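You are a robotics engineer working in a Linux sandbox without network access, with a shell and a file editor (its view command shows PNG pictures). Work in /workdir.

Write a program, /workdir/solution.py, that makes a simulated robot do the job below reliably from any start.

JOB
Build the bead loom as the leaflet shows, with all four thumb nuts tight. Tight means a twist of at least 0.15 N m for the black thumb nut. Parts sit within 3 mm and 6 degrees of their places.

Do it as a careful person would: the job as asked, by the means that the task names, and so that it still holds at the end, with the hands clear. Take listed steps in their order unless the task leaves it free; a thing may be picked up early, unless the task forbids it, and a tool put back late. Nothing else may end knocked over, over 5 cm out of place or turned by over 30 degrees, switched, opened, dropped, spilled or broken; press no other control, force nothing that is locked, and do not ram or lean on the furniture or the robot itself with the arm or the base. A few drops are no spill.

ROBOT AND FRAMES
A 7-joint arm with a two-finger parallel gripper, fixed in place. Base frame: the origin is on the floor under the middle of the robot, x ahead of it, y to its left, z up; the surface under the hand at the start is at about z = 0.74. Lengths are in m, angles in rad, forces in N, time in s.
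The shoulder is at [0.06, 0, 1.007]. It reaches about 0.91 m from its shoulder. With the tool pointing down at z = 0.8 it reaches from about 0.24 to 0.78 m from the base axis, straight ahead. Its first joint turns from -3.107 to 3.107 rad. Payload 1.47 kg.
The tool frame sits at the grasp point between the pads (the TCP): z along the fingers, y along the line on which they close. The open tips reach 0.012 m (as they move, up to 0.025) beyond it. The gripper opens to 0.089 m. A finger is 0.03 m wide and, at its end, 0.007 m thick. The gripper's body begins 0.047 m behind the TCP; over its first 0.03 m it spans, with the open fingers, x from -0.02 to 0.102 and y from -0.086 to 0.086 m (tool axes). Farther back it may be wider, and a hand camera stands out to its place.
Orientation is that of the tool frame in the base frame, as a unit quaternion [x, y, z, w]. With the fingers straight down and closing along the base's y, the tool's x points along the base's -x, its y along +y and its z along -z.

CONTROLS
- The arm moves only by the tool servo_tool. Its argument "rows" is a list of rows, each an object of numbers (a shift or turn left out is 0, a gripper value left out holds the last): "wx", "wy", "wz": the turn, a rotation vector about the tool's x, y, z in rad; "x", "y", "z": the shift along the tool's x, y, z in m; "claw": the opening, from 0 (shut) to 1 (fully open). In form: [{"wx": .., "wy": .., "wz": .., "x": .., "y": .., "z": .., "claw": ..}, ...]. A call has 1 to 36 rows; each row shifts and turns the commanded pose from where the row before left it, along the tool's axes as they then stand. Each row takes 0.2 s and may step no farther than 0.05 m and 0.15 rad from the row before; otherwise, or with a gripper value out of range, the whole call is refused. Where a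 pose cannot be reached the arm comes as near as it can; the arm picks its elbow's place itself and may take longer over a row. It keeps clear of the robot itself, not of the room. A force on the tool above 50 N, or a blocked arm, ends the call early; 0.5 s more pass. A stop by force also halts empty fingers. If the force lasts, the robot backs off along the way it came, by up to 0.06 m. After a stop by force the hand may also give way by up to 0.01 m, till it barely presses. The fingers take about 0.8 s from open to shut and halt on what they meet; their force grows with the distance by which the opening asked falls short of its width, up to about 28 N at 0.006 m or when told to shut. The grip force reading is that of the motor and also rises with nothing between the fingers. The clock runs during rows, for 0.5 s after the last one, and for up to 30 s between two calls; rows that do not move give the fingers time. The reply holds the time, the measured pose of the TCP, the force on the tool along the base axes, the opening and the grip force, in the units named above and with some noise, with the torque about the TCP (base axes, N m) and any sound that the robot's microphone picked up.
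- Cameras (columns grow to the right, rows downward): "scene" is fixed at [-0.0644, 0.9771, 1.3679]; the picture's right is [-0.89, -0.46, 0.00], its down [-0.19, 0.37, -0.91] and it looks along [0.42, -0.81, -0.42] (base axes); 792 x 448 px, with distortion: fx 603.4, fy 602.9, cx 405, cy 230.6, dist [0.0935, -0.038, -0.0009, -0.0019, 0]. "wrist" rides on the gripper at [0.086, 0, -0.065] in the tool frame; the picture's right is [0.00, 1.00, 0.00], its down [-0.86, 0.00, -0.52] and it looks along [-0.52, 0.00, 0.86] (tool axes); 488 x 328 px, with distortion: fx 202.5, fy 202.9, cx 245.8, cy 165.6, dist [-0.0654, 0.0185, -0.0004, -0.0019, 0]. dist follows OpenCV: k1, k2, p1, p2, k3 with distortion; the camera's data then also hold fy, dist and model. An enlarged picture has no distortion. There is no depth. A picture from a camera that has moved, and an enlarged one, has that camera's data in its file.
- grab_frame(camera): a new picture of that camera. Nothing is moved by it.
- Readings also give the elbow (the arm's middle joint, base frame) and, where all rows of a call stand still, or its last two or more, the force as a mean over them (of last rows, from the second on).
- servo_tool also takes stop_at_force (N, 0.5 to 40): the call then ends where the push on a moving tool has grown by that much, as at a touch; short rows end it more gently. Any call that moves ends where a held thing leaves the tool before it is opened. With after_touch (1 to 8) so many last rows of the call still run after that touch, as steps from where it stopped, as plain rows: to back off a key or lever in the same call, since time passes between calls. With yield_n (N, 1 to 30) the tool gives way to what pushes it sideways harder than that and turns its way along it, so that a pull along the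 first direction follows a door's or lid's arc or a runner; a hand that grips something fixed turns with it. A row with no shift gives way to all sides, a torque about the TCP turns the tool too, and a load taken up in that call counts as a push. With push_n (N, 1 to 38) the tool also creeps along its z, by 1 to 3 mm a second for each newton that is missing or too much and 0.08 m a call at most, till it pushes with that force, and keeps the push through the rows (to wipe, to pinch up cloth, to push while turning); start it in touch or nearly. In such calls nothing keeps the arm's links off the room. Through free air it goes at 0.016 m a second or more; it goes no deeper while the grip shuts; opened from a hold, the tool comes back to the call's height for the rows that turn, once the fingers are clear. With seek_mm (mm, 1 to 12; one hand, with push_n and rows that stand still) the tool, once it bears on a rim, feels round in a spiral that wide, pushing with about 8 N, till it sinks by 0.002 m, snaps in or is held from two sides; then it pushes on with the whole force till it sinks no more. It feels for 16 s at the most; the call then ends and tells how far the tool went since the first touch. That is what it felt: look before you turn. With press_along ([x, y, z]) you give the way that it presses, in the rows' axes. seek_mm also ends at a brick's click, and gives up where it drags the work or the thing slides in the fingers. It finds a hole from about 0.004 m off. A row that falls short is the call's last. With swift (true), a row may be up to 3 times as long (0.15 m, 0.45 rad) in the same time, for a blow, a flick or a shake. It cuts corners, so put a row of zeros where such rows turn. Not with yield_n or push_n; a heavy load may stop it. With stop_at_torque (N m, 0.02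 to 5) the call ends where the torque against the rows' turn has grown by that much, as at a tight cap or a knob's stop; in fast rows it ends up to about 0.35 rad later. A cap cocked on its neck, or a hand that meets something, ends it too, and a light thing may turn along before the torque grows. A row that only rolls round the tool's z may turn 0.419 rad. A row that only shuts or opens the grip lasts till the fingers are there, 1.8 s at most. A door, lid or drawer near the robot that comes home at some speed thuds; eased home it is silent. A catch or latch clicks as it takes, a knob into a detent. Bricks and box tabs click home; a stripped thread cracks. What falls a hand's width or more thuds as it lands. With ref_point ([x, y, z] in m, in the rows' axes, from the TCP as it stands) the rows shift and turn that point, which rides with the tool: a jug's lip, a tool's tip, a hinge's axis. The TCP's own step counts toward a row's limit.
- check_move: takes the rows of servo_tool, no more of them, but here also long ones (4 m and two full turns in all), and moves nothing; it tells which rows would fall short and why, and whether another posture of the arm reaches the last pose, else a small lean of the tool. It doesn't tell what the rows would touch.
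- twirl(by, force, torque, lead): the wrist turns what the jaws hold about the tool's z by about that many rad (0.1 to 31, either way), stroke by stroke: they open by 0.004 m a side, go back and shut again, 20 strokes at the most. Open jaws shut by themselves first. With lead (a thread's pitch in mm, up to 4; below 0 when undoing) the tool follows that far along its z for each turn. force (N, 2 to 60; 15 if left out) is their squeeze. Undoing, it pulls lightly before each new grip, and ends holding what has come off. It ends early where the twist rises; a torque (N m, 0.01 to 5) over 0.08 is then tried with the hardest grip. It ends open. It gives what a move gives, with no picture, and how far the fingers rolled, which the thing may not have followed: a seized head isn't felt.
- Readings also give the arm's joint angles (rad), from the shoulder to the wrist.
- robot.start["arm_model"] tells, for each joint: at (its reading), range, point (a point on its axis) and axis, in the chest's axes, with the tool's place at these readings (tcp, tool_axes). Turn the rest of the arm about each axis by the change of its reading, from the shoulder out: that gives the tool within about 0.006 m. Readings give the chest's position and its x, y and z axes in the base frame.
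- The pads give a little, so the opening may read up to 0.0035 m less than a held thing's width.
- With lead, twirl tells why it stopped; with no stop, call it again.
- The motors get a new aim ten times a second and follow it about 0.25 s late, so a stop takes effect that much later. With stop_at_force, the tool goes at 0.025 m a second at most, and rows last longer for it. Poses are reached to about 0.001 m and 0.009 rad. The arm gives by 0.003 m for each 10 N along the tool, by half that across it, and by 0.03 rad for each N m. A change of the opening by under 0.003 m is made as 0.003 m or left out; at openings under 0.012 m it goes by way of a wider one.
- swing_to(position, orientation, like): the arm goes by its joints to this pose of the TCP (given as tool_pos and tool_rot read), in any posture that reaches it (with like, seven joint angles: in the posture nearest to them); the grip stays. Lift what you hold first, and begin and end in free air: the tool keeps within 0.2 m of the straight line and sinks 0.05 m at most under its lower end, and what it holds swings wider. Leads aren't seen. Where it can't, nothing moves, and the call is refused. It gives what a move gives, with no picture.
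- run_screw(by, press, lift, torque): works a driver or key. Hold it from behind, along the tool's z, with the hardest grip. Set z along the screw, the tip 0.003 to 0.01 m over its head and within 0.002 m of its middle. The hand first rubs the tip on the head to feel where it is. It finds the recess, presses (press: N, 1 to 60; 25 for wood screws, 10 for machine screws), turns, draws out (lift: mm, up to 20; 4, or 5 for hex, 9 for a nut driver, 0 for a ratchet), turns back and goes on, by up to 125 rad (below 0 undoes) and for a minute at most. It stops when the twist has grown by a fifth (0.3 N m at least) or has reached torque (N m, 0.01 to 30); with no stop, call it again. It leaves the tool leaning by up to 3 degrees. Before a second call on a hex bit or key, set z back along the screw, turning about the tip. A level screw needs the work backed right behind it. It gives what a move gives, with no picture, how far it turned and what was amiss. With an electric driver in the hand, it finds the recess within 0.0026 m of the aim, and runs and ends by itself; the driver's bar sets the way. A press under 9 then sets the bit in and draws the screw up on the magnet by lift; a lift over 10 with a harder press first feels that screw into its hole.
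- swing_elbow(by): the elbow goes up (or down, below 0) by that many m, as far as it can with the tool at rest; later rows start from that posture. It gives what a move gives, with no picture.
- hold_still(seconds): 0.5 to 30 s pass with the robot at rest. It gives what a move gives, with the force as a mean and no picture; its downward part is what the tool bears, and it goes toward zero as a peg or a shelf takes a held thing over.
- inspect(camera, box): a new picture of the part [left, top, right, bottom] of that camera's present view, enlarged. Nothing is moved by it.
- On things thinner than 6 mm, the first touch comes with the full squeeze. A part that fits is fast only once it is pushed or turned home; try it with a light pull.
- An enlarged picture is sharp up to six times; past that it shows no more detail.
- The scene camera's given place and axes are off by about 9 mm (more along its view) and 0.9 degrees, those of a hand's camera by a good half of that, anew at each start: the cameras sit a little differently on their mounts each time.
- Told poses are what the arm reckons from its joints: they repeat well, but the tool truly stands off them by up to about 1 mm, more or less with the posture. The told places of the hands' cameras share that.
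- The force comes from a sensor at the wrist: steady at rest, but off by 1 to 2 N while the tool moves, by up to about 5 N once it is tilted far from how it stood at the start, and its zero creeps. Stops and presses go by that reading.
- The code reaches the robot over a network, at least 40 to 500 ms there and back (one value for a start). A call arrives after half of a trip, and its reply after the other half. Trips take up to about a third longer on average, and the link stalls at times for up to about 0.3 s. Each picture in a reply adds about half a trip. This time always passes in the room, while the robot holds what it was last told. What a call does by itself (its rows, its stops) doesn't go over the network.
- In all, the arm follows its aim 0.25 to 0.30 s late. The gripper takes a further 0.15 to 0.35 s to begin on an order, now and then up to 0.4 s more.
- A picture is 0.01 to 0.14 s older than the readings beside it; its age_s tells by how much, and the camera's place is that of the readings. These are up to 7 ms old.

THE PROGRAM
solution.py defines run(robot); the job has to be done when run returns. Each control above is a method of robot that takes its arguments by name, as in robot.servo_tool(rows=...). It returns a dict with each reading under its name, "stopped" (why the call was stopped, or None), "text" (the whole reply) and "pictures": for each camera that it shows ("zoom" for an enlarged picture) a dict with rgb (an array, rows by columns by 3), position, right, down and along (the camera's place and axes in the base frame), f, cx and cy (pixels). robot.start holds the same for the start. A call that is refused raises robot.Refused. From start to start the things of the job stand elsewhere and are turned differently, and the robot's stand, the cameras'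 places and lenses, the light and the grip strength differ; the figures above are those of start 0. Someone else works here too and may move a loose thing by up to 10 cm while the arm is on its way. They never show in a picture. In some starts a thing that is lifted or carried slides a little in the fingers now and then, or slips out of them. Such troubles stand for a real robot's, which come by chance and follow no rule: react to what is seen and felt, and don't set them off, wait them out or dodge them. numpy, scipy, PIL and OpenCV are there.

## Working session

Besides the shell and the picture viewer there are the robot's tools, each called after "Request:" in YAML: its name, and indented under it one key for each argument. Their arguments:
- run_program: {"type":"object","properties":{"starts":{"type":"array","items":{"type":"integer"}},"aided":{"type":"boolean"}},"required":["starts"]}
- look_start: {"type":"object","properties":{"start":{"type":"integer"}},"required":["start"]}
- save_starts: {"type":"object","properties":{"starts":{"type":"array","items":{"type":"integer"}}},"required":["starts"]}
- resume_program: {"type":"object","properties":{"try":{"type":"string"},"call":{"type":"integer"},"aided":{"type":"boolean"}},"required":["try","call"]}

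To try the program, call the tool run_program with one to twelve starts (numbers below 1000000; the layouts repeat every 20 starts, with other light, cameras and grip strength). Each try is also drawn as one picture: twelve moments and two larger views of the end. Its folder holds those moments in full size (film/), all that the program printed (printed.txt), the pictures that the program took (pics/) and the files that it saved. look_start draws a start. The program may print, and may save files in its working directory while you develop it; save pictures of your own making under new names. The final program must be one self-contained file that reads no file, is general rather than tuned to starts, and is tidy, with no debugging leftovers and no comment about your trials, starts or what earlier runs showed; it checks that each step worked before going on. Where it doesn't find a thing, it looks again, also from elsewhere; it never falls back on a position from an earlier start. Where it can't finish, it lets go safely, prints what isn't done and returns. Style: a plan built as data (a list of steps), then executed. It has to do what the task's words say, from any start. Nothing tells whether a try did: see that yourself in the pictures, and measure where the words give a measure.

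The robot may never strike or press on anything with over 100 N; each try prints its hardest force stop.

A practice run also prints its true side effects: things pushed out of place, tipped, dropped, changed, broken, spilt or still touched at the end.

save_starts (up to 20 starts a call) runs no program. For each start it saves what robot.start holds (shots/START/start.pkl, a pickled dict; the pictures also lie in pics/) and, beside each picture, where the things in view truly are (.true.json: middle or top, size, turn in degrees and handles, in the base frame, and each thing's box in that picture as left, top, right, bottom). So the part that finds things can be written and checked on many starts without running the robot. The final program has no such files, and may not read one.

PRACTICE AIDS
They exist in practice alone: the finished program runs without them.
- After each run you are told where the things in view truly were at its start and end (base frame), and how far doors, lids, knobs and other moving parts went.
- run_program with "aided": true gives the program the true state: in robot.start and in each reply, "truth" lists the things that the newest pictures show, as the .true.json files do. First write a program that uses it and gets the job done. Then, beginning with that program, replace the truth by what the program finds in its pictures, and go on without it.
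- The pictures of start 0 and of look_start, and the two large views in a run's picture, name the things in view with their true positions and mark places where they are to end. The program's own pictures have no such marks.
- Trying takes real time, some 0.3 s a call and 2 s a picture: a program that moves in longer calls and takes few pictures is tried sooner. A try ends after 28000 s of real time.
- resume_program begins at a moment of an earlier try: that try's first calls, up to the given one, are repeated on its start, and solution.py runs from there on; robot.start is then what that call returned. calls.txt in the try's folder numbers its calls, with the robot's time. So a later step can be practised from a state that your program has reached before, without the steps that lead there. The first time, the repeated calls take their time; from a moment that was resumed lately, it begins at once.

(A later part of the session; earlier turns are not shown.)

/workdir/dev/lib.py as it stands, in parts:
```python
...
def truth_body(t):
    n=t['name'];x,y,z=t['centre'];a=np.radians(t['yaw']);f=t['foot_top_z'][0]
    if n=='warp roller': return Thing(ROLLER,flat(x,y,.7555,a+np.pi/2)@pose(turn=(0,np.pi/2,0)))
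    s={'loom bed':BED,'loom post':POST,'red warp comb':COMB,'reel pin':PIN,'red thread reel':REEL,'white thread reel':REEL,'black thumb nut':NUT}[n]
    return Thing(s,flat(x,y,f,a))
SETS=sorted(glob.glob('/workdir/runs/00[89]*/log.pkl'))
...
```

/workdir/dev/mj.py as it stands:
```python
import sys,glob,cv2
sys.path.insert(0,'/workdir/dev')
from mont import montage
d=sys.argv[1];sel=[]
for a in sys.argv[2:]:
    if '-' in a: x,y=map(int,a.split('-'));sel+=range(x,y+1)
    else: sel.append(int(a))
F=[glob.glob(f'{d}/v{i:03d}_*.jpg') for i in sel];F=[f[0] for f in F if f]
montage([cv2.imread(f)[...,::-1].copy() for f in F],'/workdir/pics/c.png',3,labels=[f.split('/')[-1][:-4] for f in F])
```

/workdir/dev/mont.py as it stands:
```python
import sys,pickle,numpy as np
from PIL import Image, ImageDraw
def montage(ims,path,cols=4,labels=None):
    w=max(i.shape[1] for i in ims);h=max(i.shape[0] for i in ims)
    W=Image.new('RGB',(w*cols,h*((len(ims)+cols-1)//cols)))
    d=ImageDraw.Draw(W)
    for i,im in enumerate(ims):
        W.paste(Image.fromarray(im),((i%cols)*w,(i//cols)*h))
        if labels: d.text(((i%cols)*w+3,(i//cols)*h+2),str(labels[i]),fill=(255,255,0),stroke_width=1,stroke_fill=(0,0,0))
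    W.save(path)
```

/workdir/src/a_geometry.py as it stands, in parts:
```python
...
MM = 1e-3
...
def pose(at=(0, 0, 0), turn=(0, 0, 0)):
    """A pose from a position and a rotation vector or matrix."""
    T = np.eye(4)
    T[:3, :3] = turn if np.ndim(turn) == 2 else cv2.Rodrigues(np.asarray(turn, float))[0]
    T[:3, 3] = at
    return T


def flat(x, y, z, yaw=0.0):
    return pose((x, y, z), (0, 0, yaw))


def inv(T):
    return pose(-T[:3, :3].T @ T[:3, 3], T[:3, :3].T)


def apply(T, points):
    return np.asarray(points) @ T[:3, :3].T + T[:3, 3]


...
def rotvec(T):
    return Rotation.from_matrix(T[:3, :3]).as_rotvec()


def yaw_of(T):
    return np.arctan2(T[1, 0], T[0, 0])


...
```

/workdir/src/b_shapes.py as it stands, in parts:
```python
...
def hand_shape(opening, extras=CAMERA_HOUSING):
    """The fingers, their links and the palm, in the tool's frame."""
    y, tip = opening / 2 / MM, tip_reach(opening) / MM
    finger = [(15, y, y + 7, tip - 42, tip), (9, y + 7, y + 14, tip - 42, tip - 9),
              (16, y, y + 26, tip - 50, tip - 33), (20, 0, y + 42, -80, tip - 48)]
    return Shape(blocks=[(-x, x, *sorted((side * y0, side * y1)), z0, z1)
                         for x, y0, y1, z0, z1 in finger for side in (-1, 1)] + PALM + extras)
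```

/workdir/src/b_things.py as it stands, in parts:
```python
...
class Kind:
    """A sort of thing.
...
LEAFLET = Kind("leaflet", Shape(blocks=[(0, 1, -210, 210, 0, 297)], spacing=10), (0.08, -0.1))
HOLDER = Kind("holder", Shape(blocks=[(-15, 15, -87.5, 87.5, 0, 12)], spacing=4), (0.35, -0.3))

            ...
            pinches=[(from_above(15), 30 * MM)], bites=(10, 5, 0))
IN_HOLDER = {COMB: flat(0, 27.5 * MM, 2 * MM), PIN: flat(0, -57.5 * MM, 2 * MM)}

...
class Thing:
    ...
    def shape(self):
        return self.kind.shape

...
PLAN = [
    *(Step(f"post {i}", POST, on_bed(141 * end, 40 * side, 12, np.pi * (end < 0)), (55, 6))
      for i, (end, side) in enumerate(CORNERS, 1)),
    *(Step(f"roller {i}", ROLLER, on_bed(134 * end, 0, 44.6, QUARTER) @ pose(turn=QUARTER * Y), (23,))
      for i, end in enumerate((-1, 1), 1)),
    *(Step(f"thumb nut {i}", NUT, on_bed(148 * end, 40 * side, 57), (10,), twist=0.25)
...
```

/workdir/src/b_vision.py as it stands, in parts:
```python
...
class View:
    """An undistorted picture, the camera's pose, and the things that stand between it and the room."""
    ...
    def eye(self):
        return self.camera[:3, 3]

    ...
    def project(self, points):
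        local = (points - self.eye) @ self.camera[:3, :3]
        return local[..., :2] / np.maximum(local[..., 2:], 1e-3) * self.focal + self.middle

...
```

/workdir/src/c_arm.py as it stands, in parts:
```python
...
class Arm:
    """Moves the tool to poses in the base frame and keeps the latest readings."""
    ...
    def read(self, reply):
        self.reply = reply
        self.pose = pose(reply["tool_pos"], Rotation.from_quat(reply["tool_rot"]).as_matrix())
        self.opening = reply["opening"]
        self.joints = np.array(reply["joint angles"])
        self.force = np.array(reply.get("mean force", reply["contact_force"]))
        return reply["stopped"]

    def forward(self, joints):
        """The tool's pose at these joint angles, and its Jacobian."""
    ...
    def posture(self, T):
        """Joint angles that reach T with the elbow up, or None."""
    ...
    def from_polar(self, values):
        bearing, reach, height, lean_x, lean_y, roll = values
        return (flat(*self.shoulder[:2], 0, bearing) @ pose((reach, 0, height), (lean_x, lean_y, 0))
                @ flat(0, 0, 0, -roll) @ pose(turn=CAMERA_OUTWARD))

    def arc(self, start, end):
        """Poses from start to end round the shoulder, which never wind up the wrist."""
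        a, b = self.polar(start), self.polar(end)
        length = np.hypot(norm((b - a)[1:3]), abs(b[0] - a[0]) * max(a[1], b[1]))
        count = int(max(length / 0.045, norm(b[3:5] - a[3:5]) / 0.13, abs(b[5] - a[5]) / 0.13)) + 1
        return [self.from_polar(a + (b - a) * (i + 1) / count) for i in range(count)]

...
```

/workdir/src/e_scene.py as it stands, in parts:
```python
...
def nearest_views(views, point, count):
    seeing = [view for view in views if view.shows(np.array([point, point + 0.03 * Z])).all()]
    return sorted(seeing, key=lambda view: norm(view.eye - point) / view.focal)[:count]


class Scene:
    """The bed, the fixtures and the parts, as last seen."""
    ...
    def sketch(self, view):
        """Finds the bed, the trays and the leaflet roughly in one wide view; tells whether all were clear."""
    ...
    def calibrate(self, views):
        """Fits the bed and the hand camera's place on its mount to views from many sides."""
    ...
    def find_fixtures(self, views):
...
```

View /workdir/pics/c.png

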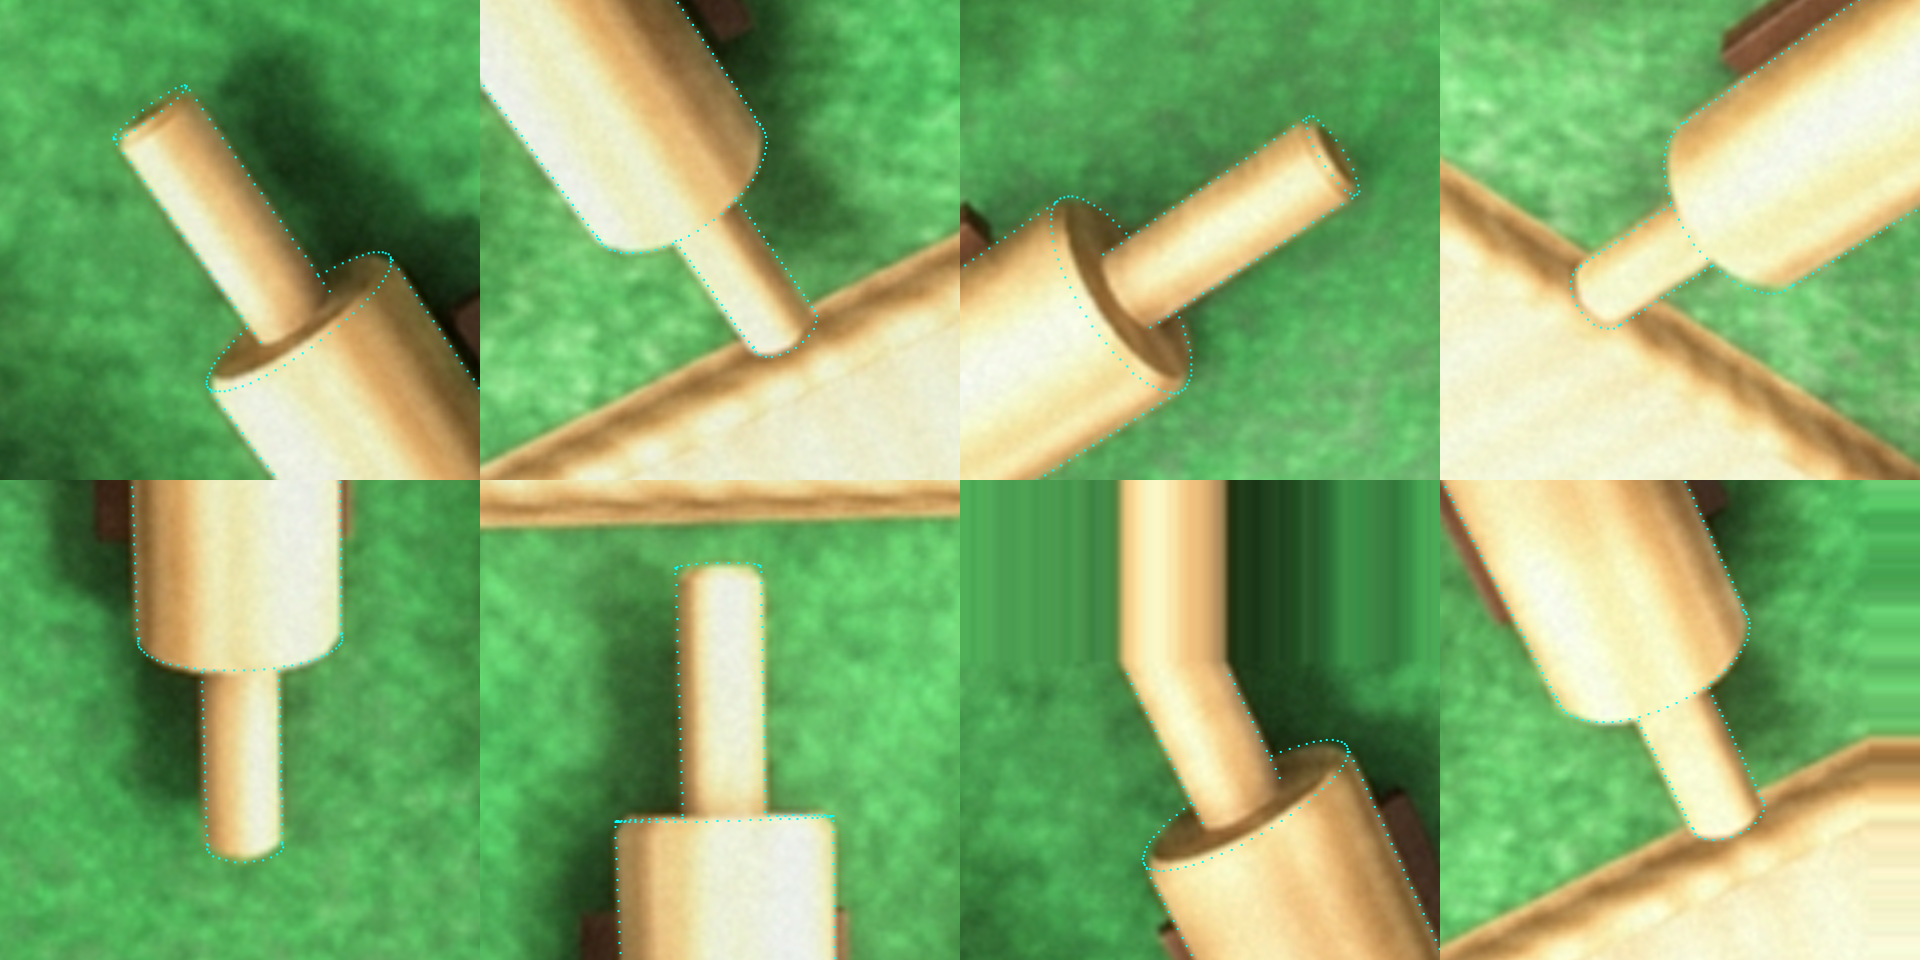

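```bash
cd /workdir; grep -n -A75 '== thumb nut 1' runs/010_start0/log.txt | grep -v '^[0-9]*-chest\|elbow' | cut -c1-420; grep -n twirl -B3 -A3 runs/010_start0/calls.txt | cut -c1-260
```

```text
106:== thumb nut 1 291.6
107-pick 0.49 [-0.51  0.12  0.03] lean [-0.   -0.01 -0.03] red 0.0
108-  down None [ 0.87  0.01 -0.48]
109-  grip 24.1 27.9 [0.17 0.63 0.1 ]
110-  lift None 24.1 [ 0.   0.6 -0.6]
111-  carry None 23.1 roll 0.112 joints [ 1.87 -0.2  -1.8   2.33 -0.28  0.79  0.33]
112-  sight 0.87 [-0.6   0.42  0.02] [ 0.07 -0.34 -0.  ] bed 0.61 [ 0.05  0.07 -0.24] [ 0.04  0.02 -0.18]
113-  sight 0.90 [ 0.26 -0.17  0.14] [-0.04  0.09 -0.  ] bed 0.66 [ 0.16  0.03 -0.09] [0.01 0.   0.1 ]
114-  above [ -0.54  -0.59 -14.75]
115-  touch [-0.2  -0.42 -5.46] [ 0.3  0.5 -0.1] stopped in row 9: the force on the tool changed by as much as was asked; the commanded pose now lies on the row's line, as far along as the tool got
116-  twirl [-0.85  1.22 -3.26] 2.779 time_s: 378.4
117-tool_pos: [0.4928, 0.0246, 0.8296]
118-tool_rot: [-0.31, 0.951, -0.001, 0.002]
119-contact_force: [0.1, 0.6, -0.1]
120-mean force: [0.17, 0.58, -0.04]
121-moment: [-0.1, 0.01, 0.0]
122-opening: 0.0353
123-finger_force: 0.1
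124-joint angles: [2.119, -0.208, -2.063, 2.358, -0.286, 0.7, 2.779]
128-fingers rolled: 18.151
129-strokes: 7
130-  twirl [-2.38  2.42 -1.29] 2.81 time_s: 439.3
131-tool_pos: [0.493, 0.0268, 0.8276]
132-tool_rot: [-0.307, 0.952, -0.008, 0.006]
133-contact_force: [-0.2, 0.5, 0.3]
134-mean force: [-0.11, 0.4, 0.26]
135-moment: [-0.08, -0.03, 0.0]
136-opening: 0.0353
137-finger_force: 0.0
138-joint angles: [2.138, -0.206, -2.073, 2.365, -0.307, 0.684, 2.81]
142-fingers rolled: 15.708
143-strokes: 6
144-  twirl [ 0.1  -2.61 -0.78] 0.246 time_s: 474.6
145-tool_pos: [0.4927, 0.0263, 0.8271]
146-tool_rot: [0.974, 0.225, 0.004, 0.005]
147-contact_force: [-0.2, 0.5, -0.2]
148-mean force: [-0.2, 0.73, -0.14]
149-moment: [-0.08, -0.03, 0.0]
150-opening: 0.0353
151-finger_force: 0.1
152-joint angles: [1.813, -0.684, -1.689, 2.306, -0.89, 0.955, 0.246]
156-fingers rolled: 4.294
157-strokes: 4
158-stopped: the twist at the wrist rose to the torque asked for
159-  result 0.72 [-2.26 -0.98 -0.54] [-0.11 -0.    0.01]
160-== thumb nut 2 477.8
161-pick 0.6 [-0.29 -0.63 -0.04] lean [-0.    0.   -0.85] red 0.0
162-  down None [ 0.03  0.54 -0.18]
163-  grip 24.1 27.6 [-0.31  0.6  -0.18]
164-  lift None 24.1 [-0.4  0.7 -0.4]
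165-  carry stopped in row 5: the held thing left the tool; the commanded pose is now the measured one 0.0 roll -0.633 joints [ 2.31 -0.71 -1.62  2.23 -0.83  1.06 -0.03]
129-129 310.4 s inspect
130-130 311.8 s servo_tool
131-131 314.4 s servo_tool
132:132 378.4 s twirl
133:133 439.3 s twirl
134:134 474.6 s twirl
135-135 476.2 s servo_tool
136-136 477.8 s servo_tool
137-137 478.2 s inspect
```

```bash
cd /workdir; cut -c1-200 runs/010_start1/log.txt | head -30; cat runs/010_start1/calls.txt | cut -c1-200 | tail -8; ls runs/010_start1/pics | tail -4; python dev/mj.py runs/010_start1 1-12
```

```text
mount [-2.12  0.65  0.42] [-2.46 10.99  1.01] bed [0.42 0.32 0.74]
refine leaflet 0.0 0.164
refine green tray 0.525 0.339
refine holder 0.653 0.877
fill [[np.float64(0.3), np.float64(0.42)], [np.float64(0.17), np.float64(0.21)]]
refine blue tray 0.531 0.352
refine holder 0.575 0.852
fill [[np.float64(0.27), np.float64(0.05)], [np.float64(0.26), np.float64(0.06)]]
detect thumb nut [0.64 0.63 0.62 0.61 0.57 0.57 0.21 0.14 0.1  0.1 ]
detect reel [0.79 0.79 0.79 0.79 0.21 0.21 0.21 0.18 0.16 0.16 0.15 0.13 0.12 0.11 0.11 0.1 ]
detect post [0.68 0.67 0.61 0.61 0.59 0.59 0.32 0.29 0.27 0.27 0.26 0.23 0.23 0.17 0.15 0.14 0.14 0.13 0.12 0.12 0.08 0.05 0.05 0.03]
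detect roller [0.7  0.7  0.64 0.64 0.23 0.21 0.21 0.19 0.18 0.17 0.15 0.14 0.11 0.11 0.1  0.  ]
found {'post': 4, 'roller': 2, 'thumb nut': 4, 'comb': 2, 'pin': 1, 'reel': 2} [np.float64(0.28), np.float64(0.19)]
errors [1.2, 1.8, 1.3, 1.2, 1.2, 0.7, 1.5, 0.2, 0.9, 0.1, 1.4, 59.2, 1.1, 0.7, 1.2, 1.1]
== post 1 44.3
pick 0.0 [0. 0. 0.] lean [-0.   -0.04  0.43] red 0.0
18 40.5 s servo_tool
19 40.7 s inspect
20 42.7 s servo_tool
21 42.9 s inspect
22 44.3 s servo_tool
23 44.5 s inspect
24 78.3 s servo_tool
25 78.5 s inspect
028_zoom.json
028_zoom.png
031_zoom.json
031_zoom.png
```

View /workdir/pics/c.png

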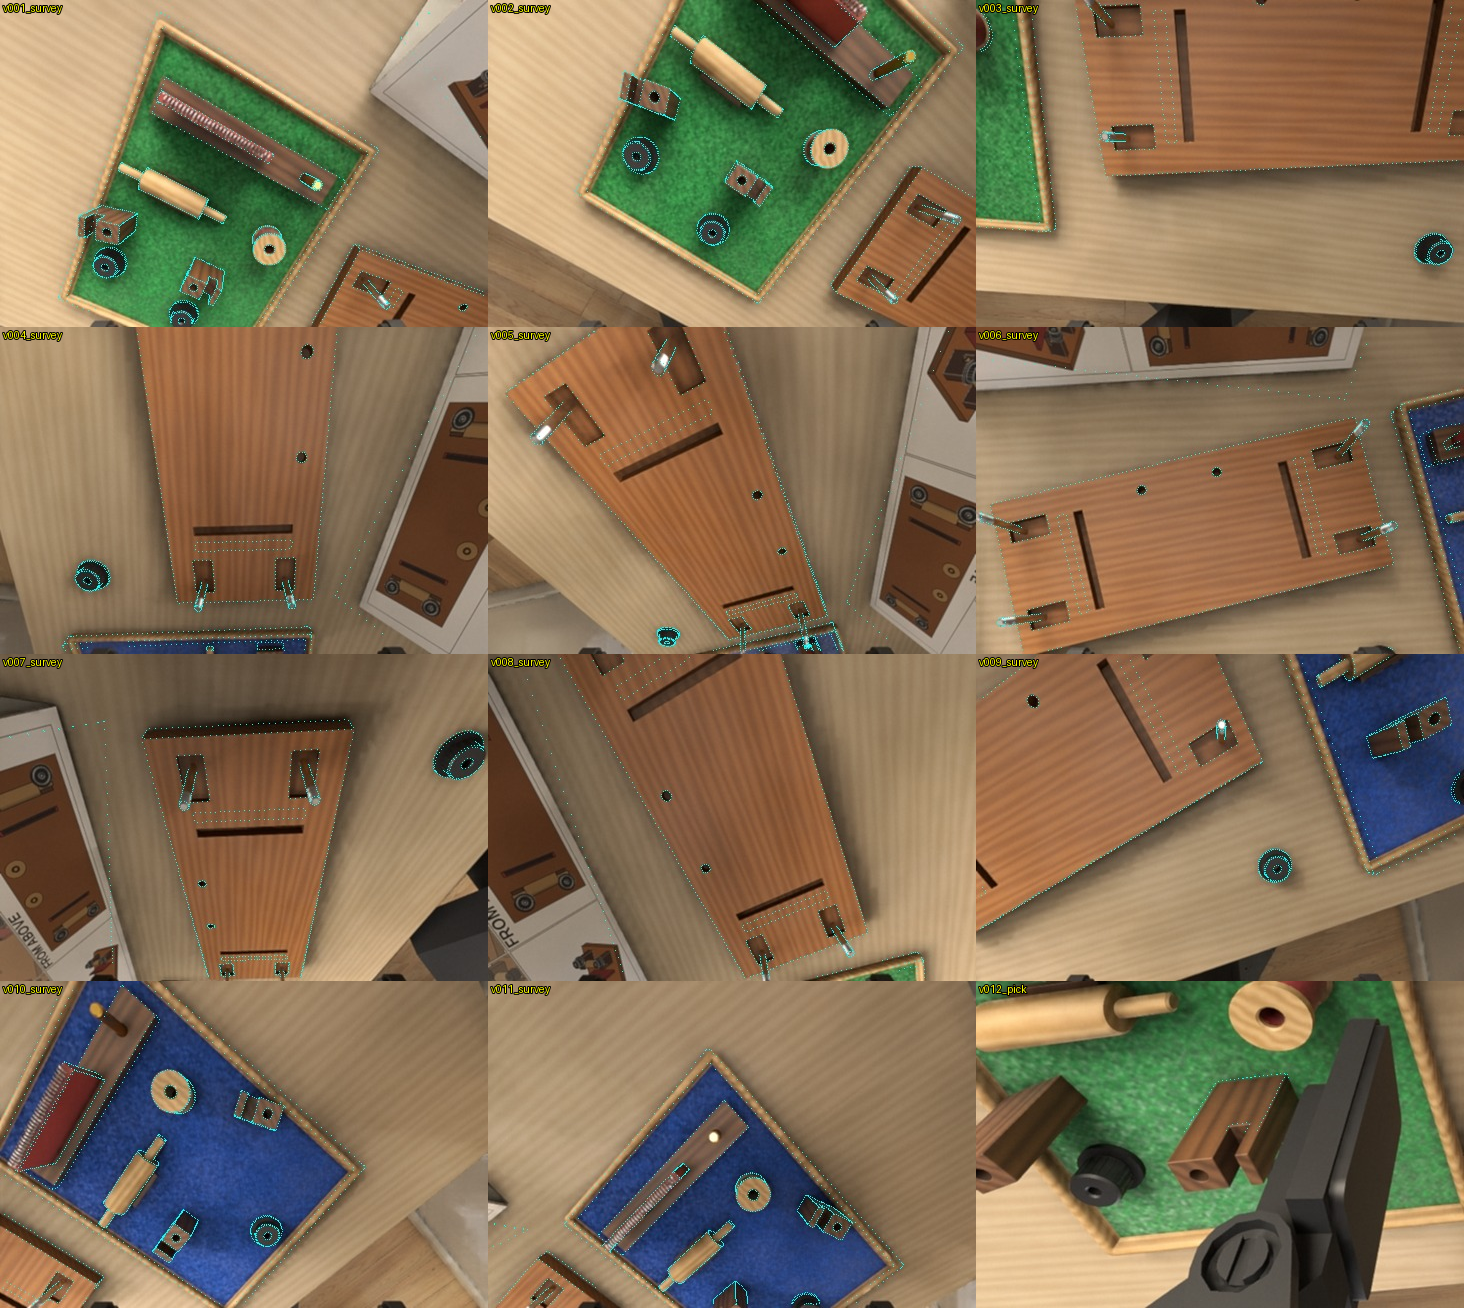

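```bash
cd /workdir; cat runs/010_start1/pics/031_zoom.json; echo; cat runs/010_start1/printed.txt | cut -c1-300 | head -20; python - <<'EOF'
import pickle,numpy as np
s=pickle.load(open('shots/1/start.pkl','rb'))
np.set_printoptions(precision=3,suppress=True)
for k,v in s['arm_model'].items(): print(k,np.array(v))
import json
for t in json.load(open([f for f in __import__('glob').glob('shots/1/pics/*scene.true.json')][0])): print(t['name'],t['centre'],t['yaw'])
EOF
```

```text
{"position": [0.3995, 0.5139, 0.9435], "right": [0.5801, -0.8144, -0.0157], "down": [-0.7091, -0.5143, 0.4823], "along": [-0.4008, -0.2687, -0.8759], "f": 572.6, "cx": 532.6, "cy": -45.9, "age_s": 0.046}
part not where it was
at [ 1.577 -0.748 -1.055  2.049 -0.634  1.53  -2.446]
range [[-3.054  3.054]
 [-2.025  2.059]
 [-3.054  3.054]
 [-0.052  3.159]
 [-3.054  3.054]
 [-1.658  3.107]
 [-3.054  3.054]]
point [[ 0.06   0.     0.   ]
 [ 0.06   0.     0.   ]
 [ 0.061 -0.199  0.215]
 [ 0.107 -0.18   0.232]
 [ 0.401  0.005  0.281]
 [ 0.401  0.005  0.281]
 [ 0.46   0.054  0.184]]
axis [[ 0.     0.     1.   ]
 [-1.    -0.006  0.   ]
 [ 0.004 -0.68   0.733]
 [-0.497  0.635  0.592]
 [ 0.768  0.639 -0.04 ]
 [-0.639  0.769 -0.001]
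 [ 0.001  0.    -1.   ]]
slides [False False False False False False False]
tcp [0.46  0.054 0.034]
tool_axes [[-1.     0.002 -0.001]
 [ 0.002  1.     0.   ]
 [ 0.001  0.    -1.   ]]Traceback (most recent call last):
  File "<stdin>", line 6, in <module>
TypeError: string indices must be integers, not 'str'
```

View /workdir/runs/010_start1/film.png

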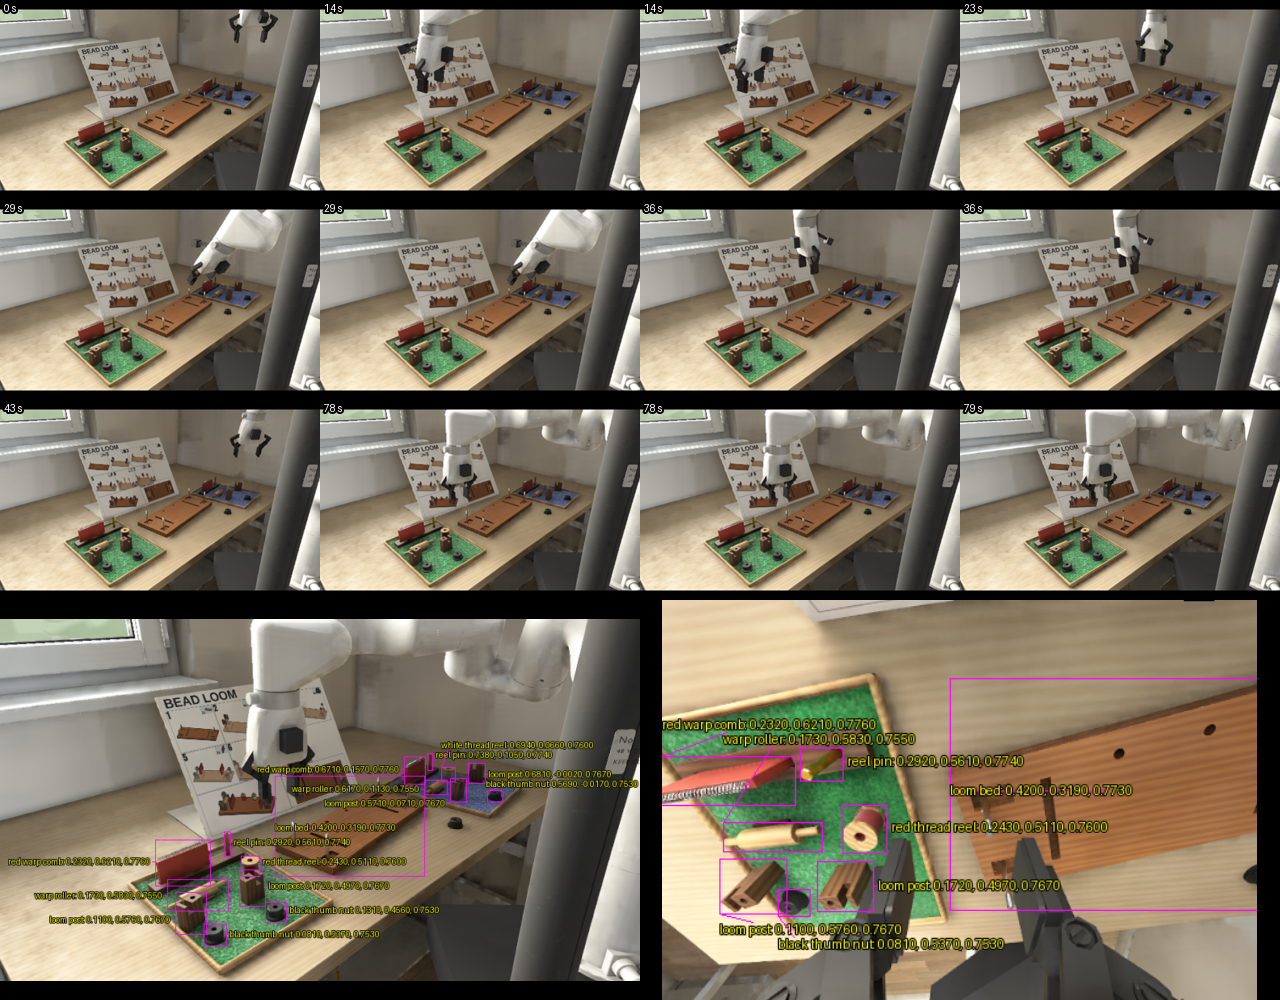

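```bash
cd /workdir; python - <<'EOF'
import pickle,numpy as np,glob
np.set_printoptions(precision=2,suppress=True,linewidth=200)
for f in sorted(glob.glob('runs/00[89]*/log.pkl'))[:16]:
    D=pickle.load(open(f,'rb'));L=D['log']
    q=np.array([l['q'] for l in L]);p=np.array([l['p'] for l in L])
    b=np.arctan2(p[:,1],p[:,0]-.06)
    print(f[5:-8],'home',np.array(D['start']['joint angles'][:3]))
    print('   b ',b);print('   J1',q[:,0]);print('   J2',q[:,1])
EOF
grep -h joints runs/010_start{0,10}/log.txt | sed 's/.*roll/roll/'
```

```text
roll -1.461 joints [ 2.37 -0.02 -2.32  2.31 -0.02  0.81 -1.44]
roll 1.656 joints [ 2.56 -0.32 -2.48  2.   -0.24  0.9   1.83]
roll -0.502 joints [ 1.68 -0.32 -2.19  2.08 -0.33  0.9  -0.26]
roll -0.433 joints [ 1.9  -0.61 -2.23  1.74 -0.54  1.07 -0.08]
roll 0.072 joints [ 2.04 -0.36 -1.98  2.17 -0.45  0.87  0.4 ]
roll -0.454 joints [ 1.75 -0.52 -2.16  1.94 -0.53  0.96 -0.09]
roll 0.112 joints [ 1.87 -0.2  -1.8   2.33 -0.28  0.79  0.33]
roll -0.633 joints [ 2.31 -0.71 -1.62  2.23 -0.83  1.06 -0.03]
roll 1.011 joints [ 2.13 -0.46 -2.5   1.81 -0.33  0.98  1.23]
roll 0.929 joints [ 1.9  -0.24 -2.41  2.1  -0.21  0.87  1.08]
roll -0.028 joints [ 2.16 -0.28 -2.04  2.16 -0.32  0.88  0.2 ]
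roll -0.029 joints [ 2.2   0.22 -2.14  2.45  0.25  0.83 -0.22]
roll -0.591 joints [ 1.75 -0.5  -2.14  1.98 -0.53  0.94 -0.23]
roll -0.044 joints [ 1.8  -0.24 -1.72  2.32 -0.33  0.82  0.2 ]
roll -0.048 joints [ 1.92 -0.62 -2.23  1.78 -0.57  1.03  0.32]
roll 0.128 joints [ 1.42 -0.64 -1.83  2.06 -0.74  1.03  0.65]
roll 0.003 joints [ 1.97 -0.67 -1.74  2.13 -0.78  1.05  0.56]
roll -0.012 joints [ 1.54 -0.61 -1.39  2.43 -0.73  0.99  0.55]Traceback (most recent call last):
  File "<stdin>", line 5, in <module>
KeyError: 'p'
```

```bash
cd /workdir; python - <<'EOF'
import pickle,numpy as np,glob
np.set_printoptions(precision=2,suppress=True,linewidth=200)
for f in sorted(glob.glob('runs/00[89]*/log.pkl'))[:16]:
    D=pickle.load(open(f,'rb'));L=D['log']
    q=np.array([l['q'] for l in L]);p=np.array([l['pic']['position'] for l in L])
    b=np.arctan2(p[:,1],p[:,0]-.06)
    print(f[5:-8],'home',np.array(D['start']['joint angles'][:3]))
    print('   b ',b);print('   J1',q[:,0]);print('   J2',q[:,1])
EOF
```

```text
008_start12 home [0.54 0.02 0.06]
   b  [2.51 1.28 1.2  0.88 0.77 0.77 0.98 0.32 0.54 0.54 0.4  0.16 0.06]
   J1 [0.54 1.33 1.26 1.12 1.14 1.14 1.52 1.32 1.63 1.63 1.38 2.17 1.7 ]
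   J2 [ 0.02 -0.14  0.13 -0.51  0.34  0.34  0.01  0.15  0.36  0.36 -0.72 -0.74 -0.67]
008_start17 home [-1.32 -0.41 -0.03]
   b  [ 1.4   0.53  0.43  0.02 -0.09 -0.09  0.17 -0.65 -0.36 -0.36 -0.55 -0.76 -0.88]
   J1 [-1.32  0.7   0.62  0.38  1.28  1.28  1.07  0.4   0.46  0.46  0.28  0.96  0.57]
   J2 [-0.41 -0.55 -0.26 -1.08 -0.74 -0.74 -0.6  -0.29 -0.14 -0.14 -1.11 -0.88 -0.94]
008_start2 home [ 1.63 -0.73 -1.06]
   b  [2.44 1.21 1.15 0.83 0.75 0.75 0.92 0.35 0.55 0.55 0.43 0.21 0.13]
   J1 [1.63 1.38 1.2  0.96 0.69 0.69 1.07 1.02 1.35 1.35 1.07 0.54 0.63]
   J2 [-0.73 -0.01  0.27 -0.25  0.57  0.57  0.24  0.45  0.61  0.61 -0.12  0.72  0.47]
008_start7 home [ 1.27 -0.59 -0.69]
   b  [ 2.21  1.23  1.14  0.74  0.65  0.65  0.85  0.17  0.4   0.4   0.24  0.04 -0.07]
   J1 [1.27 1.32 1.25 1.03 1.26 1.26 1.71 1.37 1.72 1.72 1.36 2.12 1.74]
   J2 [-0.59 -0.34 -0.05 -0.69  0.38  0.38 -0.2   0.19  0.28  0.28 -0.9  -0.95 -0.91]
009_start20 home [ 1.09 -0.27 -0.5 ]
   b  [ 1.59  0.51  0.42 -0.04 -0.13 -0.13  0.09 -0.66 -0.39 -0.39 -0.59 -0.77 -0.89]
   J1 [1.09 0.67 0.6  0.34 1.38 1.38 1.04 0.49 0.56 0.56 0.37 1.16 0.79]
   J2 [-0.27 -0.57 -0.26 -1.02 -0.7  -0.7  -0.56 -0.14 -0.08 -0.08 -1.   -0.9  -0.9 ]
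009_start21 home [ 1.25 -0.61 -0.62]
   b  [2.51 1.43 1.33 1.02 0.88 0.88 1.12 0.38 0.62 0.62 0.48 0.19 0.08]
   J1 [1.25 1.51 1.43 1.32 1.7  1.7  1.99 1.4  1.51 1.51 1.33 1.94 1.5 ]
   J2 [-0.61 -0.14  0.09 -0.65  0.24  0.24 -0.19 -0.14  0.11  0.11 -0.95 -0.79 -0.84]
009_start23 home [ 1.17 -0.62 -0.59]
   b  [2.3  1.44 1.35 1.13 1.01 1.01 1.23 0.6  0.8  0.8  0.71 0.4  0.33]
   J1 [1.17 1.58 1.47 1.38 1.15 1.15 1.49 1.45 1.62 1.62 1.51 2.28 1.48]
   J2 [-0.62  0.16  0.4  -0.26  0.33  0.33  0.21  0.12  0.48  0.48 -0.57 -0.4  -0.43]
009_start24 home [ 1.72 -0.43 -1.11]
   b  [2.61 1.48 1.37 1.08 0.93 0.93 1.16 0.43 0.66 0.66 0.52 0.19 0.09]
   J1 [1.72 1.72 1.53 1.37 1.68 1.68 1.9  1.41 1.52 1.52 1.33 1.9  1.44]
   J2 [-0.43 -0.04  0.18 -0.59  0.17  0.17 -0.13 -0.18  0.13  0.13 -0.95 -0.76 -0.82]
009_start25 home [ 1.38 -0.76 -0.95]
   b  [2.47 1.2  1.13 0.78 0.69 0.69 0.88 0.25 0.47 0.47 0.33 0.11 0.02]
   J1 [1.38 1.29 1.22 1.05 0.97 0.97 1.4  1.25 1.61 1.61 1.4  2.31 1.88]
   J2 [-0.76 -0.18  0.1  -0.47  0.42  0.42  0.05  0.33  0.49  0.49 -0.6  -0.78 -0.64]
009_start26 home [-1.65 -0.81  1.05]
   b  [2.04 1.44 1.33 1.06 0.92 0.92 1.16 0.43 0.67 0.67 0.54 0.24 0.14]
   J1 [-1.65  1.61  1.51  1.39  1.75  1.75  2.16  1.52  1.63  1.63  1.41  1.9   1.47]
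   J2 [-0.81 -0.11  0.12 -0.61  0.25  0.25 -0.16 -0.18  0.15  0.15 -0.98 -0.81 -0.91]
009_start28 home [ 1.25 -0.14  0.02]
   b  [ 2.44  1.31  1.21  0.89  0.76  0.76  0.98  0.27  0.5   0.5   0.35  0.07 -0.04]
   J1 [1.25 1.25 1.17 1.03 1.16 1.16 1.42 0.96 1.13 1.13 1.01 2.09 1.46]
   J2 [-0.14 -0.08  0.16 -0.56  0.21  0.21 -0.06 -0.03  0.16  0.16 -0.68 -0.48 -0.3 ]
009_start30 home [-1.28 -0.48 -0.  ]
   b  [ 1.34  0.56  0.45 -0.04 -0.14 -0.14  0.09 -0.71 -0.43 -0.43 -0.64 -0.81 -0.94]
   J1 [-1.28  0.75  0.66  0.35  1.26  1.26  1.04  0.43  0.46  0.46  0.29  1.07  0.73]
   J2 [-0.48 -0.65 -0.34 -1.22 -0.86 -0.86 -0.74 -0.28 -0.19 -0.19 -1.1  -0.95 -0.98]
009_start33 home [ 1.41  1.08 -2.02]
   b  [2.3  1.27 1.19 0.9  0.8  0.8  1.   0.38 0.58 0.58 0.46 0.21 0.13]
   J1 [1.41 1.48 1.39 1.22 1.   1.   1.41 1.34 1.62 1.62 1.48 2.34 1.86]
   J2 [ 1.08  0.    0.26 -0.34  0.44  0.44  0.16  0.33  0.58  0.58 -0.56 -0.69 -0.55]
009_start35 home [ 1.26 -0.95 -0.83]
   b  [ 1.4   0.7   0.57  0.24  0.08  0.08  0.35 -0.5  -0.21 -0.22 -0.39 -0.68 -0.8 ]
   J1 [1.26 0.86 0.77 0.6  1.34 1.34 1.26 0.45 0.53 0.53 0.34 0.89 0.51]
   J2 [-0.95 -0.31 -0.08 -0.97 -0.73 -0.73 -0.54 -0.39 -0.12 -0.12 -1.2  -0.9  -1.01]
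009_start36 home [-0.58  0.02 -0.04]
   b  [ 1.58  0.51  0.4  -0.1  -0.19 -0.19  0.05 -0.76 -0.47 -0.47 -0.69 -0.85 -0.98]
   J1 [-0.58  0.71  0.61  0.29  1.19  1.19  0.99  0.38  0.39  0.39  0.23  0.98  0.64]
   J2 [ 0.02 -0.73 -0.4  -1.29 -0.91 -0.91 -0.8  -0.31 -0.23 -0.23 -1.15 -0.97 -0.99]
009_start39 home [ 1.02 -0.34 -0.01]
   b  [ 2.31  1.24  1.15  0.76  0.67  0.67  0.87  0.19  0.42  0.42  0.26  0.06 -0.05]
   J1 [1.02 1.32 1.25 1.05 1.3  1.3  1.73 1.35 1.7  1.7  1.36 2.1  1.71]
   J2 [-0.34 -0.34 -0.05 -0.69  0.37  0.37 -0.2   0.14  0.25  0.25 -0.9  -0.92 -0.88]
```

```bash
cd /workdir; cat > dev/k1.py <<'EOF'
exec(open('/workdir/dev/lib.py').read())
class R: pass
def mkarm(start):
    r=R();r.start=start;return Arm(r)
def track(arm,q,path):
    q=q.copy()
    for T in path:
        for _ in range(6):
            now,J=arm.forward(q)
            e=np.r_[T[:3,3]-now[:3,3],rotvec(T@inv(now))]
            q+=J.T@np.linalg.solve(J@J.T+1e-5*np.eye(6),e)
    return q
if __name__=='__main__':
  for f in SETS[:3]:
    D=pickle.load(open(f,'rb'));L=D['log'];arm=mkarm(D['start'])
    for a,b in zip(L[1:],L[2:]):
        qa,qb=np.array(a['q']),np.array(b['q'])
        A,B=arm.forward(qa)[0],arm.forward(qb)[0]
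        print(qa[:3],qb[:3],track(arm,qa,arm.arc(A,B))[:3])
EOF
python dev/k1.py; cat dev/p1b.py | head -50
```

```text
[ 1.333 -0.136  0.084] [1.26  0.126 0.037] [1.275 0.126 0.022]
[1.26  0.126 0.037] [ 1.122 -0.513 -0.206] [ 1.082 -0.51  -0.166]
[ 1.122 -0.513 -0.206] [ 1.141  0.344 -0.705] [ 1.168  0.352 -0.738]
[ 1.141  0.344 -0.705] [ 1.141  0.344 -0.705] [ 1.141  0.344 -0.705]
[ 1.141  0.344 -0.705] [ 1.522  0.009 -0.651] [ 1.573  0.009 -0.702]
[ 1.522  0.009 -0.651] [ 1.325  0.148 -0.958] [ 1.317  0.146 -0.949]
[ 1.325  0.148 -0.958] [ 1.627  0.358 -0.962] [ 1.584  0.338 -0.909]
[ 1.627  0.358 -0.962] [ 1.627  0.358 -0.962] [ 1.627  0.358 -0.962]
[ 1.627  0.358 -0.962] [ 1.382 -0.721 -1.018] [ 1.39  -0.729 -1.024]
[ 1.382 -0.721 -1.018] [ 2.175 -0.744 -1.854] [ 2.191 -0.707 -1.891]
[ 2.175 -0.744 -1.854] [ 1.703 -0.672 -1.597] [ 1.703 -0.662 -1.601]
[ 0.702 -0.545  0.031] [ 0.621 -0.258 -0.072] [ 0.637 -0.258 -0.088]
[ 0.621 -0.258 -0.072] [ 0.379 -1.082 -0.321] [ 0.377 -1.082 -0.319]
[ 0.379 -1.082 -0.321] [ 1.276 -0.738 -1.419] [ 1.271 -0.719 -1.422]
[ 1.276 -0.738 -1.419] [ 1.276 -0.738 -1.419] [ 1.276 -0.738 -1.419]
[ 1.276 -0.738 -1.419] [ 1.07  -0.602 -0.902] [ 1.06  -0.596 -0.895]
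[ 1.07  -0.602 -0.902] [ 0.403 -0.293 -0.89 ] [ 0.4   -0.292 -0.887]
[ 0.403 -0.293 -0.89 ] [ 0.461 -0.138 -0.529] [ 0.473 -0.139 -0.54 ]
[ 0.461 -0.138 -0.529] [ 0.461 -0.138 -0.529] [ 0.461 -0.138 -0.529]
[ 0.461 -0.138 -0.529] [ 0.283 -1.108 -0.927] [ 0.27  -1.094 -0.92 ]
[ 0.283 -1.108 -0.927] [ 0.956 -0.876 -1.562] [ 0.955 -0.851 -1.574]
[ 0.956 -0.876 -1.562] [ 0.574 -0.939 -1.386] [ 0.572 -0.931 -1.388]
[ 1.375 -0.009 -0.07 ] [1.203 0.274 0.021] [ 1.315  0.275 -0.101]
[1.203 0.274 0.021] [ 0.958 -0.246 -0.115] [ 0.98  -0.247 -0.137]
[ 0.958 -0.246 -0.115] [ 0.688  0.569 -0.22 ] [ 0.684  0.568 -0.214]
[ 0.688  0.569 -0.22 ] [ 0.688  0.569 -0.22 ] [ 0.688  0.569 -0.22 ]
[ 0.688  0.569 -0.22 ] [ 1.073  0.237 -0.265] [ 1.101  0.239 -0.296]
[ 1.073  0.237 -0.265] [ 1.016  0.449 -0.724] [ 0.999  0.442 -0.701]
[ 1.016  0.449 -0.724] [ 1.351  0.606 -0.806] [ 1.339  0.599 -0.788]
[ 1.351  0.606 -0.806] [ 1.351  0.606 -0.806] [ 1.351  0.606 -0.806]
[ 1.351  0.606 -0.806] [ 1.073 -0.119 -0.726] [ 1.121 -0.124 -0.773]
[ 1.073 -0.119 -0.726] [ 0.538  0.717 -0.667] [ 0.559  0.729 -0.705]
[ 0.538  0.717 -0.667] [ 0.634  0.468 -0.771] [ 0.618  0.461 -0.749]
exec(open('/workdir/dev/lib.py').read())
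import json
from types import SimpleNamespace as NS
for k in range(int(sys.argv[1]),20,2):
    t0=time.time()
    st=pickle.load(open(f'shots/{k}/start.pkl','rb'));tr=json.load(open(glob.glob(f'shots/{k}/pics/*scene*.true.json')[0]))['things']
    arm=Arm(NS(start=st));pl=Planner(arm);B=[truth_body(t) for t in tr];bed=B[0]
    fix=[bed]
    for c in [b for b in B if b.kind is COMB]:
        p=min((b for b in B if b.kind is PIN),key=lambda b:norm(b.middle-c.middle));u=(c.pose-p.pose)[:3,3];F=flat(*c.pose[:2,3],TABLE,np.arctan2(-u[0],u[1]))
        fix+=[Thing(HOLDER,F@flat(0,-.0275,.005)),Thing(TRAYS[0],F@flat(-.09,-.025,0))]
    mid=(fix[2].pose+fix[4].pose)[:3,3]/2;u=(fix[4].pose-fix[2].pose)[:3,3];u*=np.sign(np.cross(u,mid)[2])
    fix.append(Thing(LEAFLET,flat(*mid,np.arctan2(u[0],-u[1]))@flat(.19,0,0)@pose(turn=(0,np.pi/6,0))))
    parts=B[1:];txt=''
    for step in PLAN:
        C=[p for p in parts if p.kind is step.kind and p.step is None]
        if not C: continue
        if step.kind is not COMB: C[0].step=step;C[0].pose=bed.pose@step.seat;continue
        R=[(pl.transfer(p.kind,p.pose,bed.pose@step.seat,fix+[o for o in parts if o is not p],level=step.twist>0),p) for p in C[:1]]
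        r,p=R[0]
        if r is None: txt+=f' {step.name}:NONE';p.step=step;p.pose=bed.pose@step.seat;continue
        c,g,a,b=r;A=arm.polar(a.pose@g.pose);Bq=arm.polar(b.pose@g.pose)
        txt+=f" {step.kind.name[-4:]}{c:.1f}"+(f"(l{np.degrees(norm(A[3:5])):.0f},w{g.width*1e3:.0f},o{(a.opening-g.width)*500:.0f},r{A[5]:.1f},{Bq[5]:.1f})" +str(apply(g.pose,[0,0,tip_reach(g.width)]).round(3))+f'o{(b.opening-g.width)*500:.0f}' if c>0 else '')
        p.step=step;p.pose=b.pose
    print(k,txt,round(time.time()-t0))
```

```bash
cd /workdir; cat > dev/k2.py <<'EOF'
exec(open('/workdir/dev/k1.py').read().split("if __name__")[0])
import json
rng=np.random.default_rng(0)
for k in range(20):
    st=pickle.load(open(f'shots/{k}/start.pkl','rb'));tr=json.load(open(glob.glob(f'shots/{k}/pics/*scene*.true.json')[0]))['things']
    arm=mkarm(st);B=[truth_body(t) for t in tr];bed=B[0]
    out=[]
    for p in B[1:]:
        steps=[s for s in PLAN if s.kind is p.kind];s=steps[rng.integers(len(steps))]
        def at(pt):
            d=pt-arm.shoulder;return arm.from_polar([np.arctan2(d[1],d[0]),min(.7,np.hypot(*d[:2])),.87,0,0,rng.uniform(-1.6,1.6)])
        A,Bp=at(p.middle),at((bed.pose@s.seat)[:3,3])
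        qa,qc=arm.posture(A),arm.posture(Bp)
        if qa is None or qc is None: continue
        qb=track(arm,qa,arm.arc(A,Bp))
        P=np.array([arm.forward(qb+(qc-qb)*t)[0][:3,3] for t in np.linspace(0,1,11)])-Bp[:3,3]
        Q=np.array([arm.forward(qa+(qc-qa)*t)[0][:3,3] for t in np.linspace(0,1,11)])
        out.append([abs(qb[0]),abs(qb[2]),np.hypot(P[:,0],P[:,1]).max(),-P[:,2].min(),.87-Q[:,2].min(),Q[:,2].max()-.87])
    print(k,np.max(out,0))
EOF
python dev/k2.py
```

```text
0 [0.767 0.559 0.002 0.006 0.    0.013]
1 [1.288 0.617 0.004 0.009 0.    0.008]
2 [1.268 0.797 0.006 0.013 0.    0.012]
3 [1.517 0.715 0.008 0.018 0.    0.009]
4 [1.132 0.44  0.002 0.005 0.    0.03 ]
5 [1.306 0.653 0.007 0.014 0.    0.008]
6 [1.193 0.438 0.001 0.004 0.    0.03 ]
7 [0.868 0.551 0.005 0.011 0.001 0.03 ]
8 [0.923 0.538 0.002 0.005 0.    0.025]
9 [1.21  0.483 0.003 0.008 0.    0.006]
10 [0.919 0.668 0.003 0.008 0.    0.03 ]
11 [0.668 0.633 0.002 0.005 0.001 0.013]
12 [1.126 0.688 0.006 0.015 0.    0.009]
13 [1.054 0.428 0.003 0.006 0.    0.009]
14 [1.267 0.477 0.001 0.004 0.    0.024]
15 [0.727 0.653 0.001 0.003 0.    0.009]
16 [0.912 0.484 0.002 0.004 0.    0.014]
17 [0.807 0.497 0.002 0.006 0.    0.042]
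18 [1.287 0.552 0.004 0.01  0.    0.005]
19 [1.118 0.47  0.002 0.005 0.001 0.036]
```

```bash
cd /workdir; cat > dev/sv.py <<'EOF'
import os
os.environ.setdefault('SRC','a_geometry b_shapes b_vision b_things c_arm d_plan e_scene')
exec(open('/workdir/dev/lib.py').read())
import json
def note(*a): print(*[np.round(x,3) if isinstance(x,(float,np.floating)) else x for x in a])
def loadpic(f):
    j=json.load(open(f[:-4]+'.json'));j['rgb']=cv2.imread(f)[...,::-1].copy();return j
def survey_of(d,n=11):
    F=sorted(glob.glob(d+'/pics/*_zoom.png'));P=[loadpic(f) for f in F[:n+1]]
    w=loadpic(d+'/pics/000_wrist.png')
    lens=pose((.086,0,-.065),np.array([[0,1,0],[-.857,0,-.515],[-.515,0,.857]]).T)
    V=[]
    for p in P[1:]:
        if p['f']>330 or p['f']<300: break
        v=View(p);v.screens=[Thing(Kind('hand',hand_shape(.089,[]),()),v.told@inv(lens))];V.append(v)
    return View(P[0]),V
def ortho(v,T,xs,ys,z):
    P=np.stack(np.meshgrid(xs,ys),-1);P=np.dstack([P,np.full(P.shape[:2],z)])*MM
    return cv2.remap(v.rgb,v.project(apply(T,P)).astype(np.float32),None,cv2.INTER_CUBIC)
EOF
sed -i 's/Shape(blocks=\[(-15, 15, -87.5, 87.5, 0, 12)\]/Shape(blocks=[(-15, 15, -85, 85, 0, 12)]/; s/27.5 \* MM, 2 \* MM), PIN: flat(0, -57.5/25 * MM, 2 * MM), PIN: flat(0, -60/' src/b_things.py
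cat > dev/m6.py <<'EOF'
exec(open('/workdir/dev/sv.py').read())
ims=[]
for d in ('runs/010_start0','runs/010_start1'):
    o,V=survey_of(d);s=Scene();s.sketch(o);s.calibrate(V);s.find_fixtures(V)
    for h,t in zip(s.holders,s.trays):
        T=h.pose.copy()
        if apply(inv(T),t.middle)[0]>0: T=T@flat(0,0,0,np.pi)
        print(apply(inv(T),t.middle),yaw_of(inv(T)@t.pose),h.pose[2,3])
        for v in nearest_views(V,t.middle,2):
            im=ortho(v,T,np.arange(-250,70,.7),np.arange(-130,130,.7),9)
            for x in range(-250,70,10): im[180:190+6*(x%50==0),int((x+250)/.7)]=(0,255,255)
            for y in range(-130,130,10): im[int((y+130)/.7),200:210+6*(y%50==0)]=(0,255,255)
            ims.append(im)
montage(ims,'pics/c.png',4)
EOF
python dev/m6.py
```

```text
Traceback (most recent call last):
  File "/workdir/dev/m6.py", line 4, in <module>
    o,V=survey_of(d);s=Scene();s.sketch(o);s.calibrate(V);s.find_fixtures(V)
                                           ~~~~~~~~~~~^^^
  File "e_scene", line 90, in calibrate
IndexError: list index out of range
```

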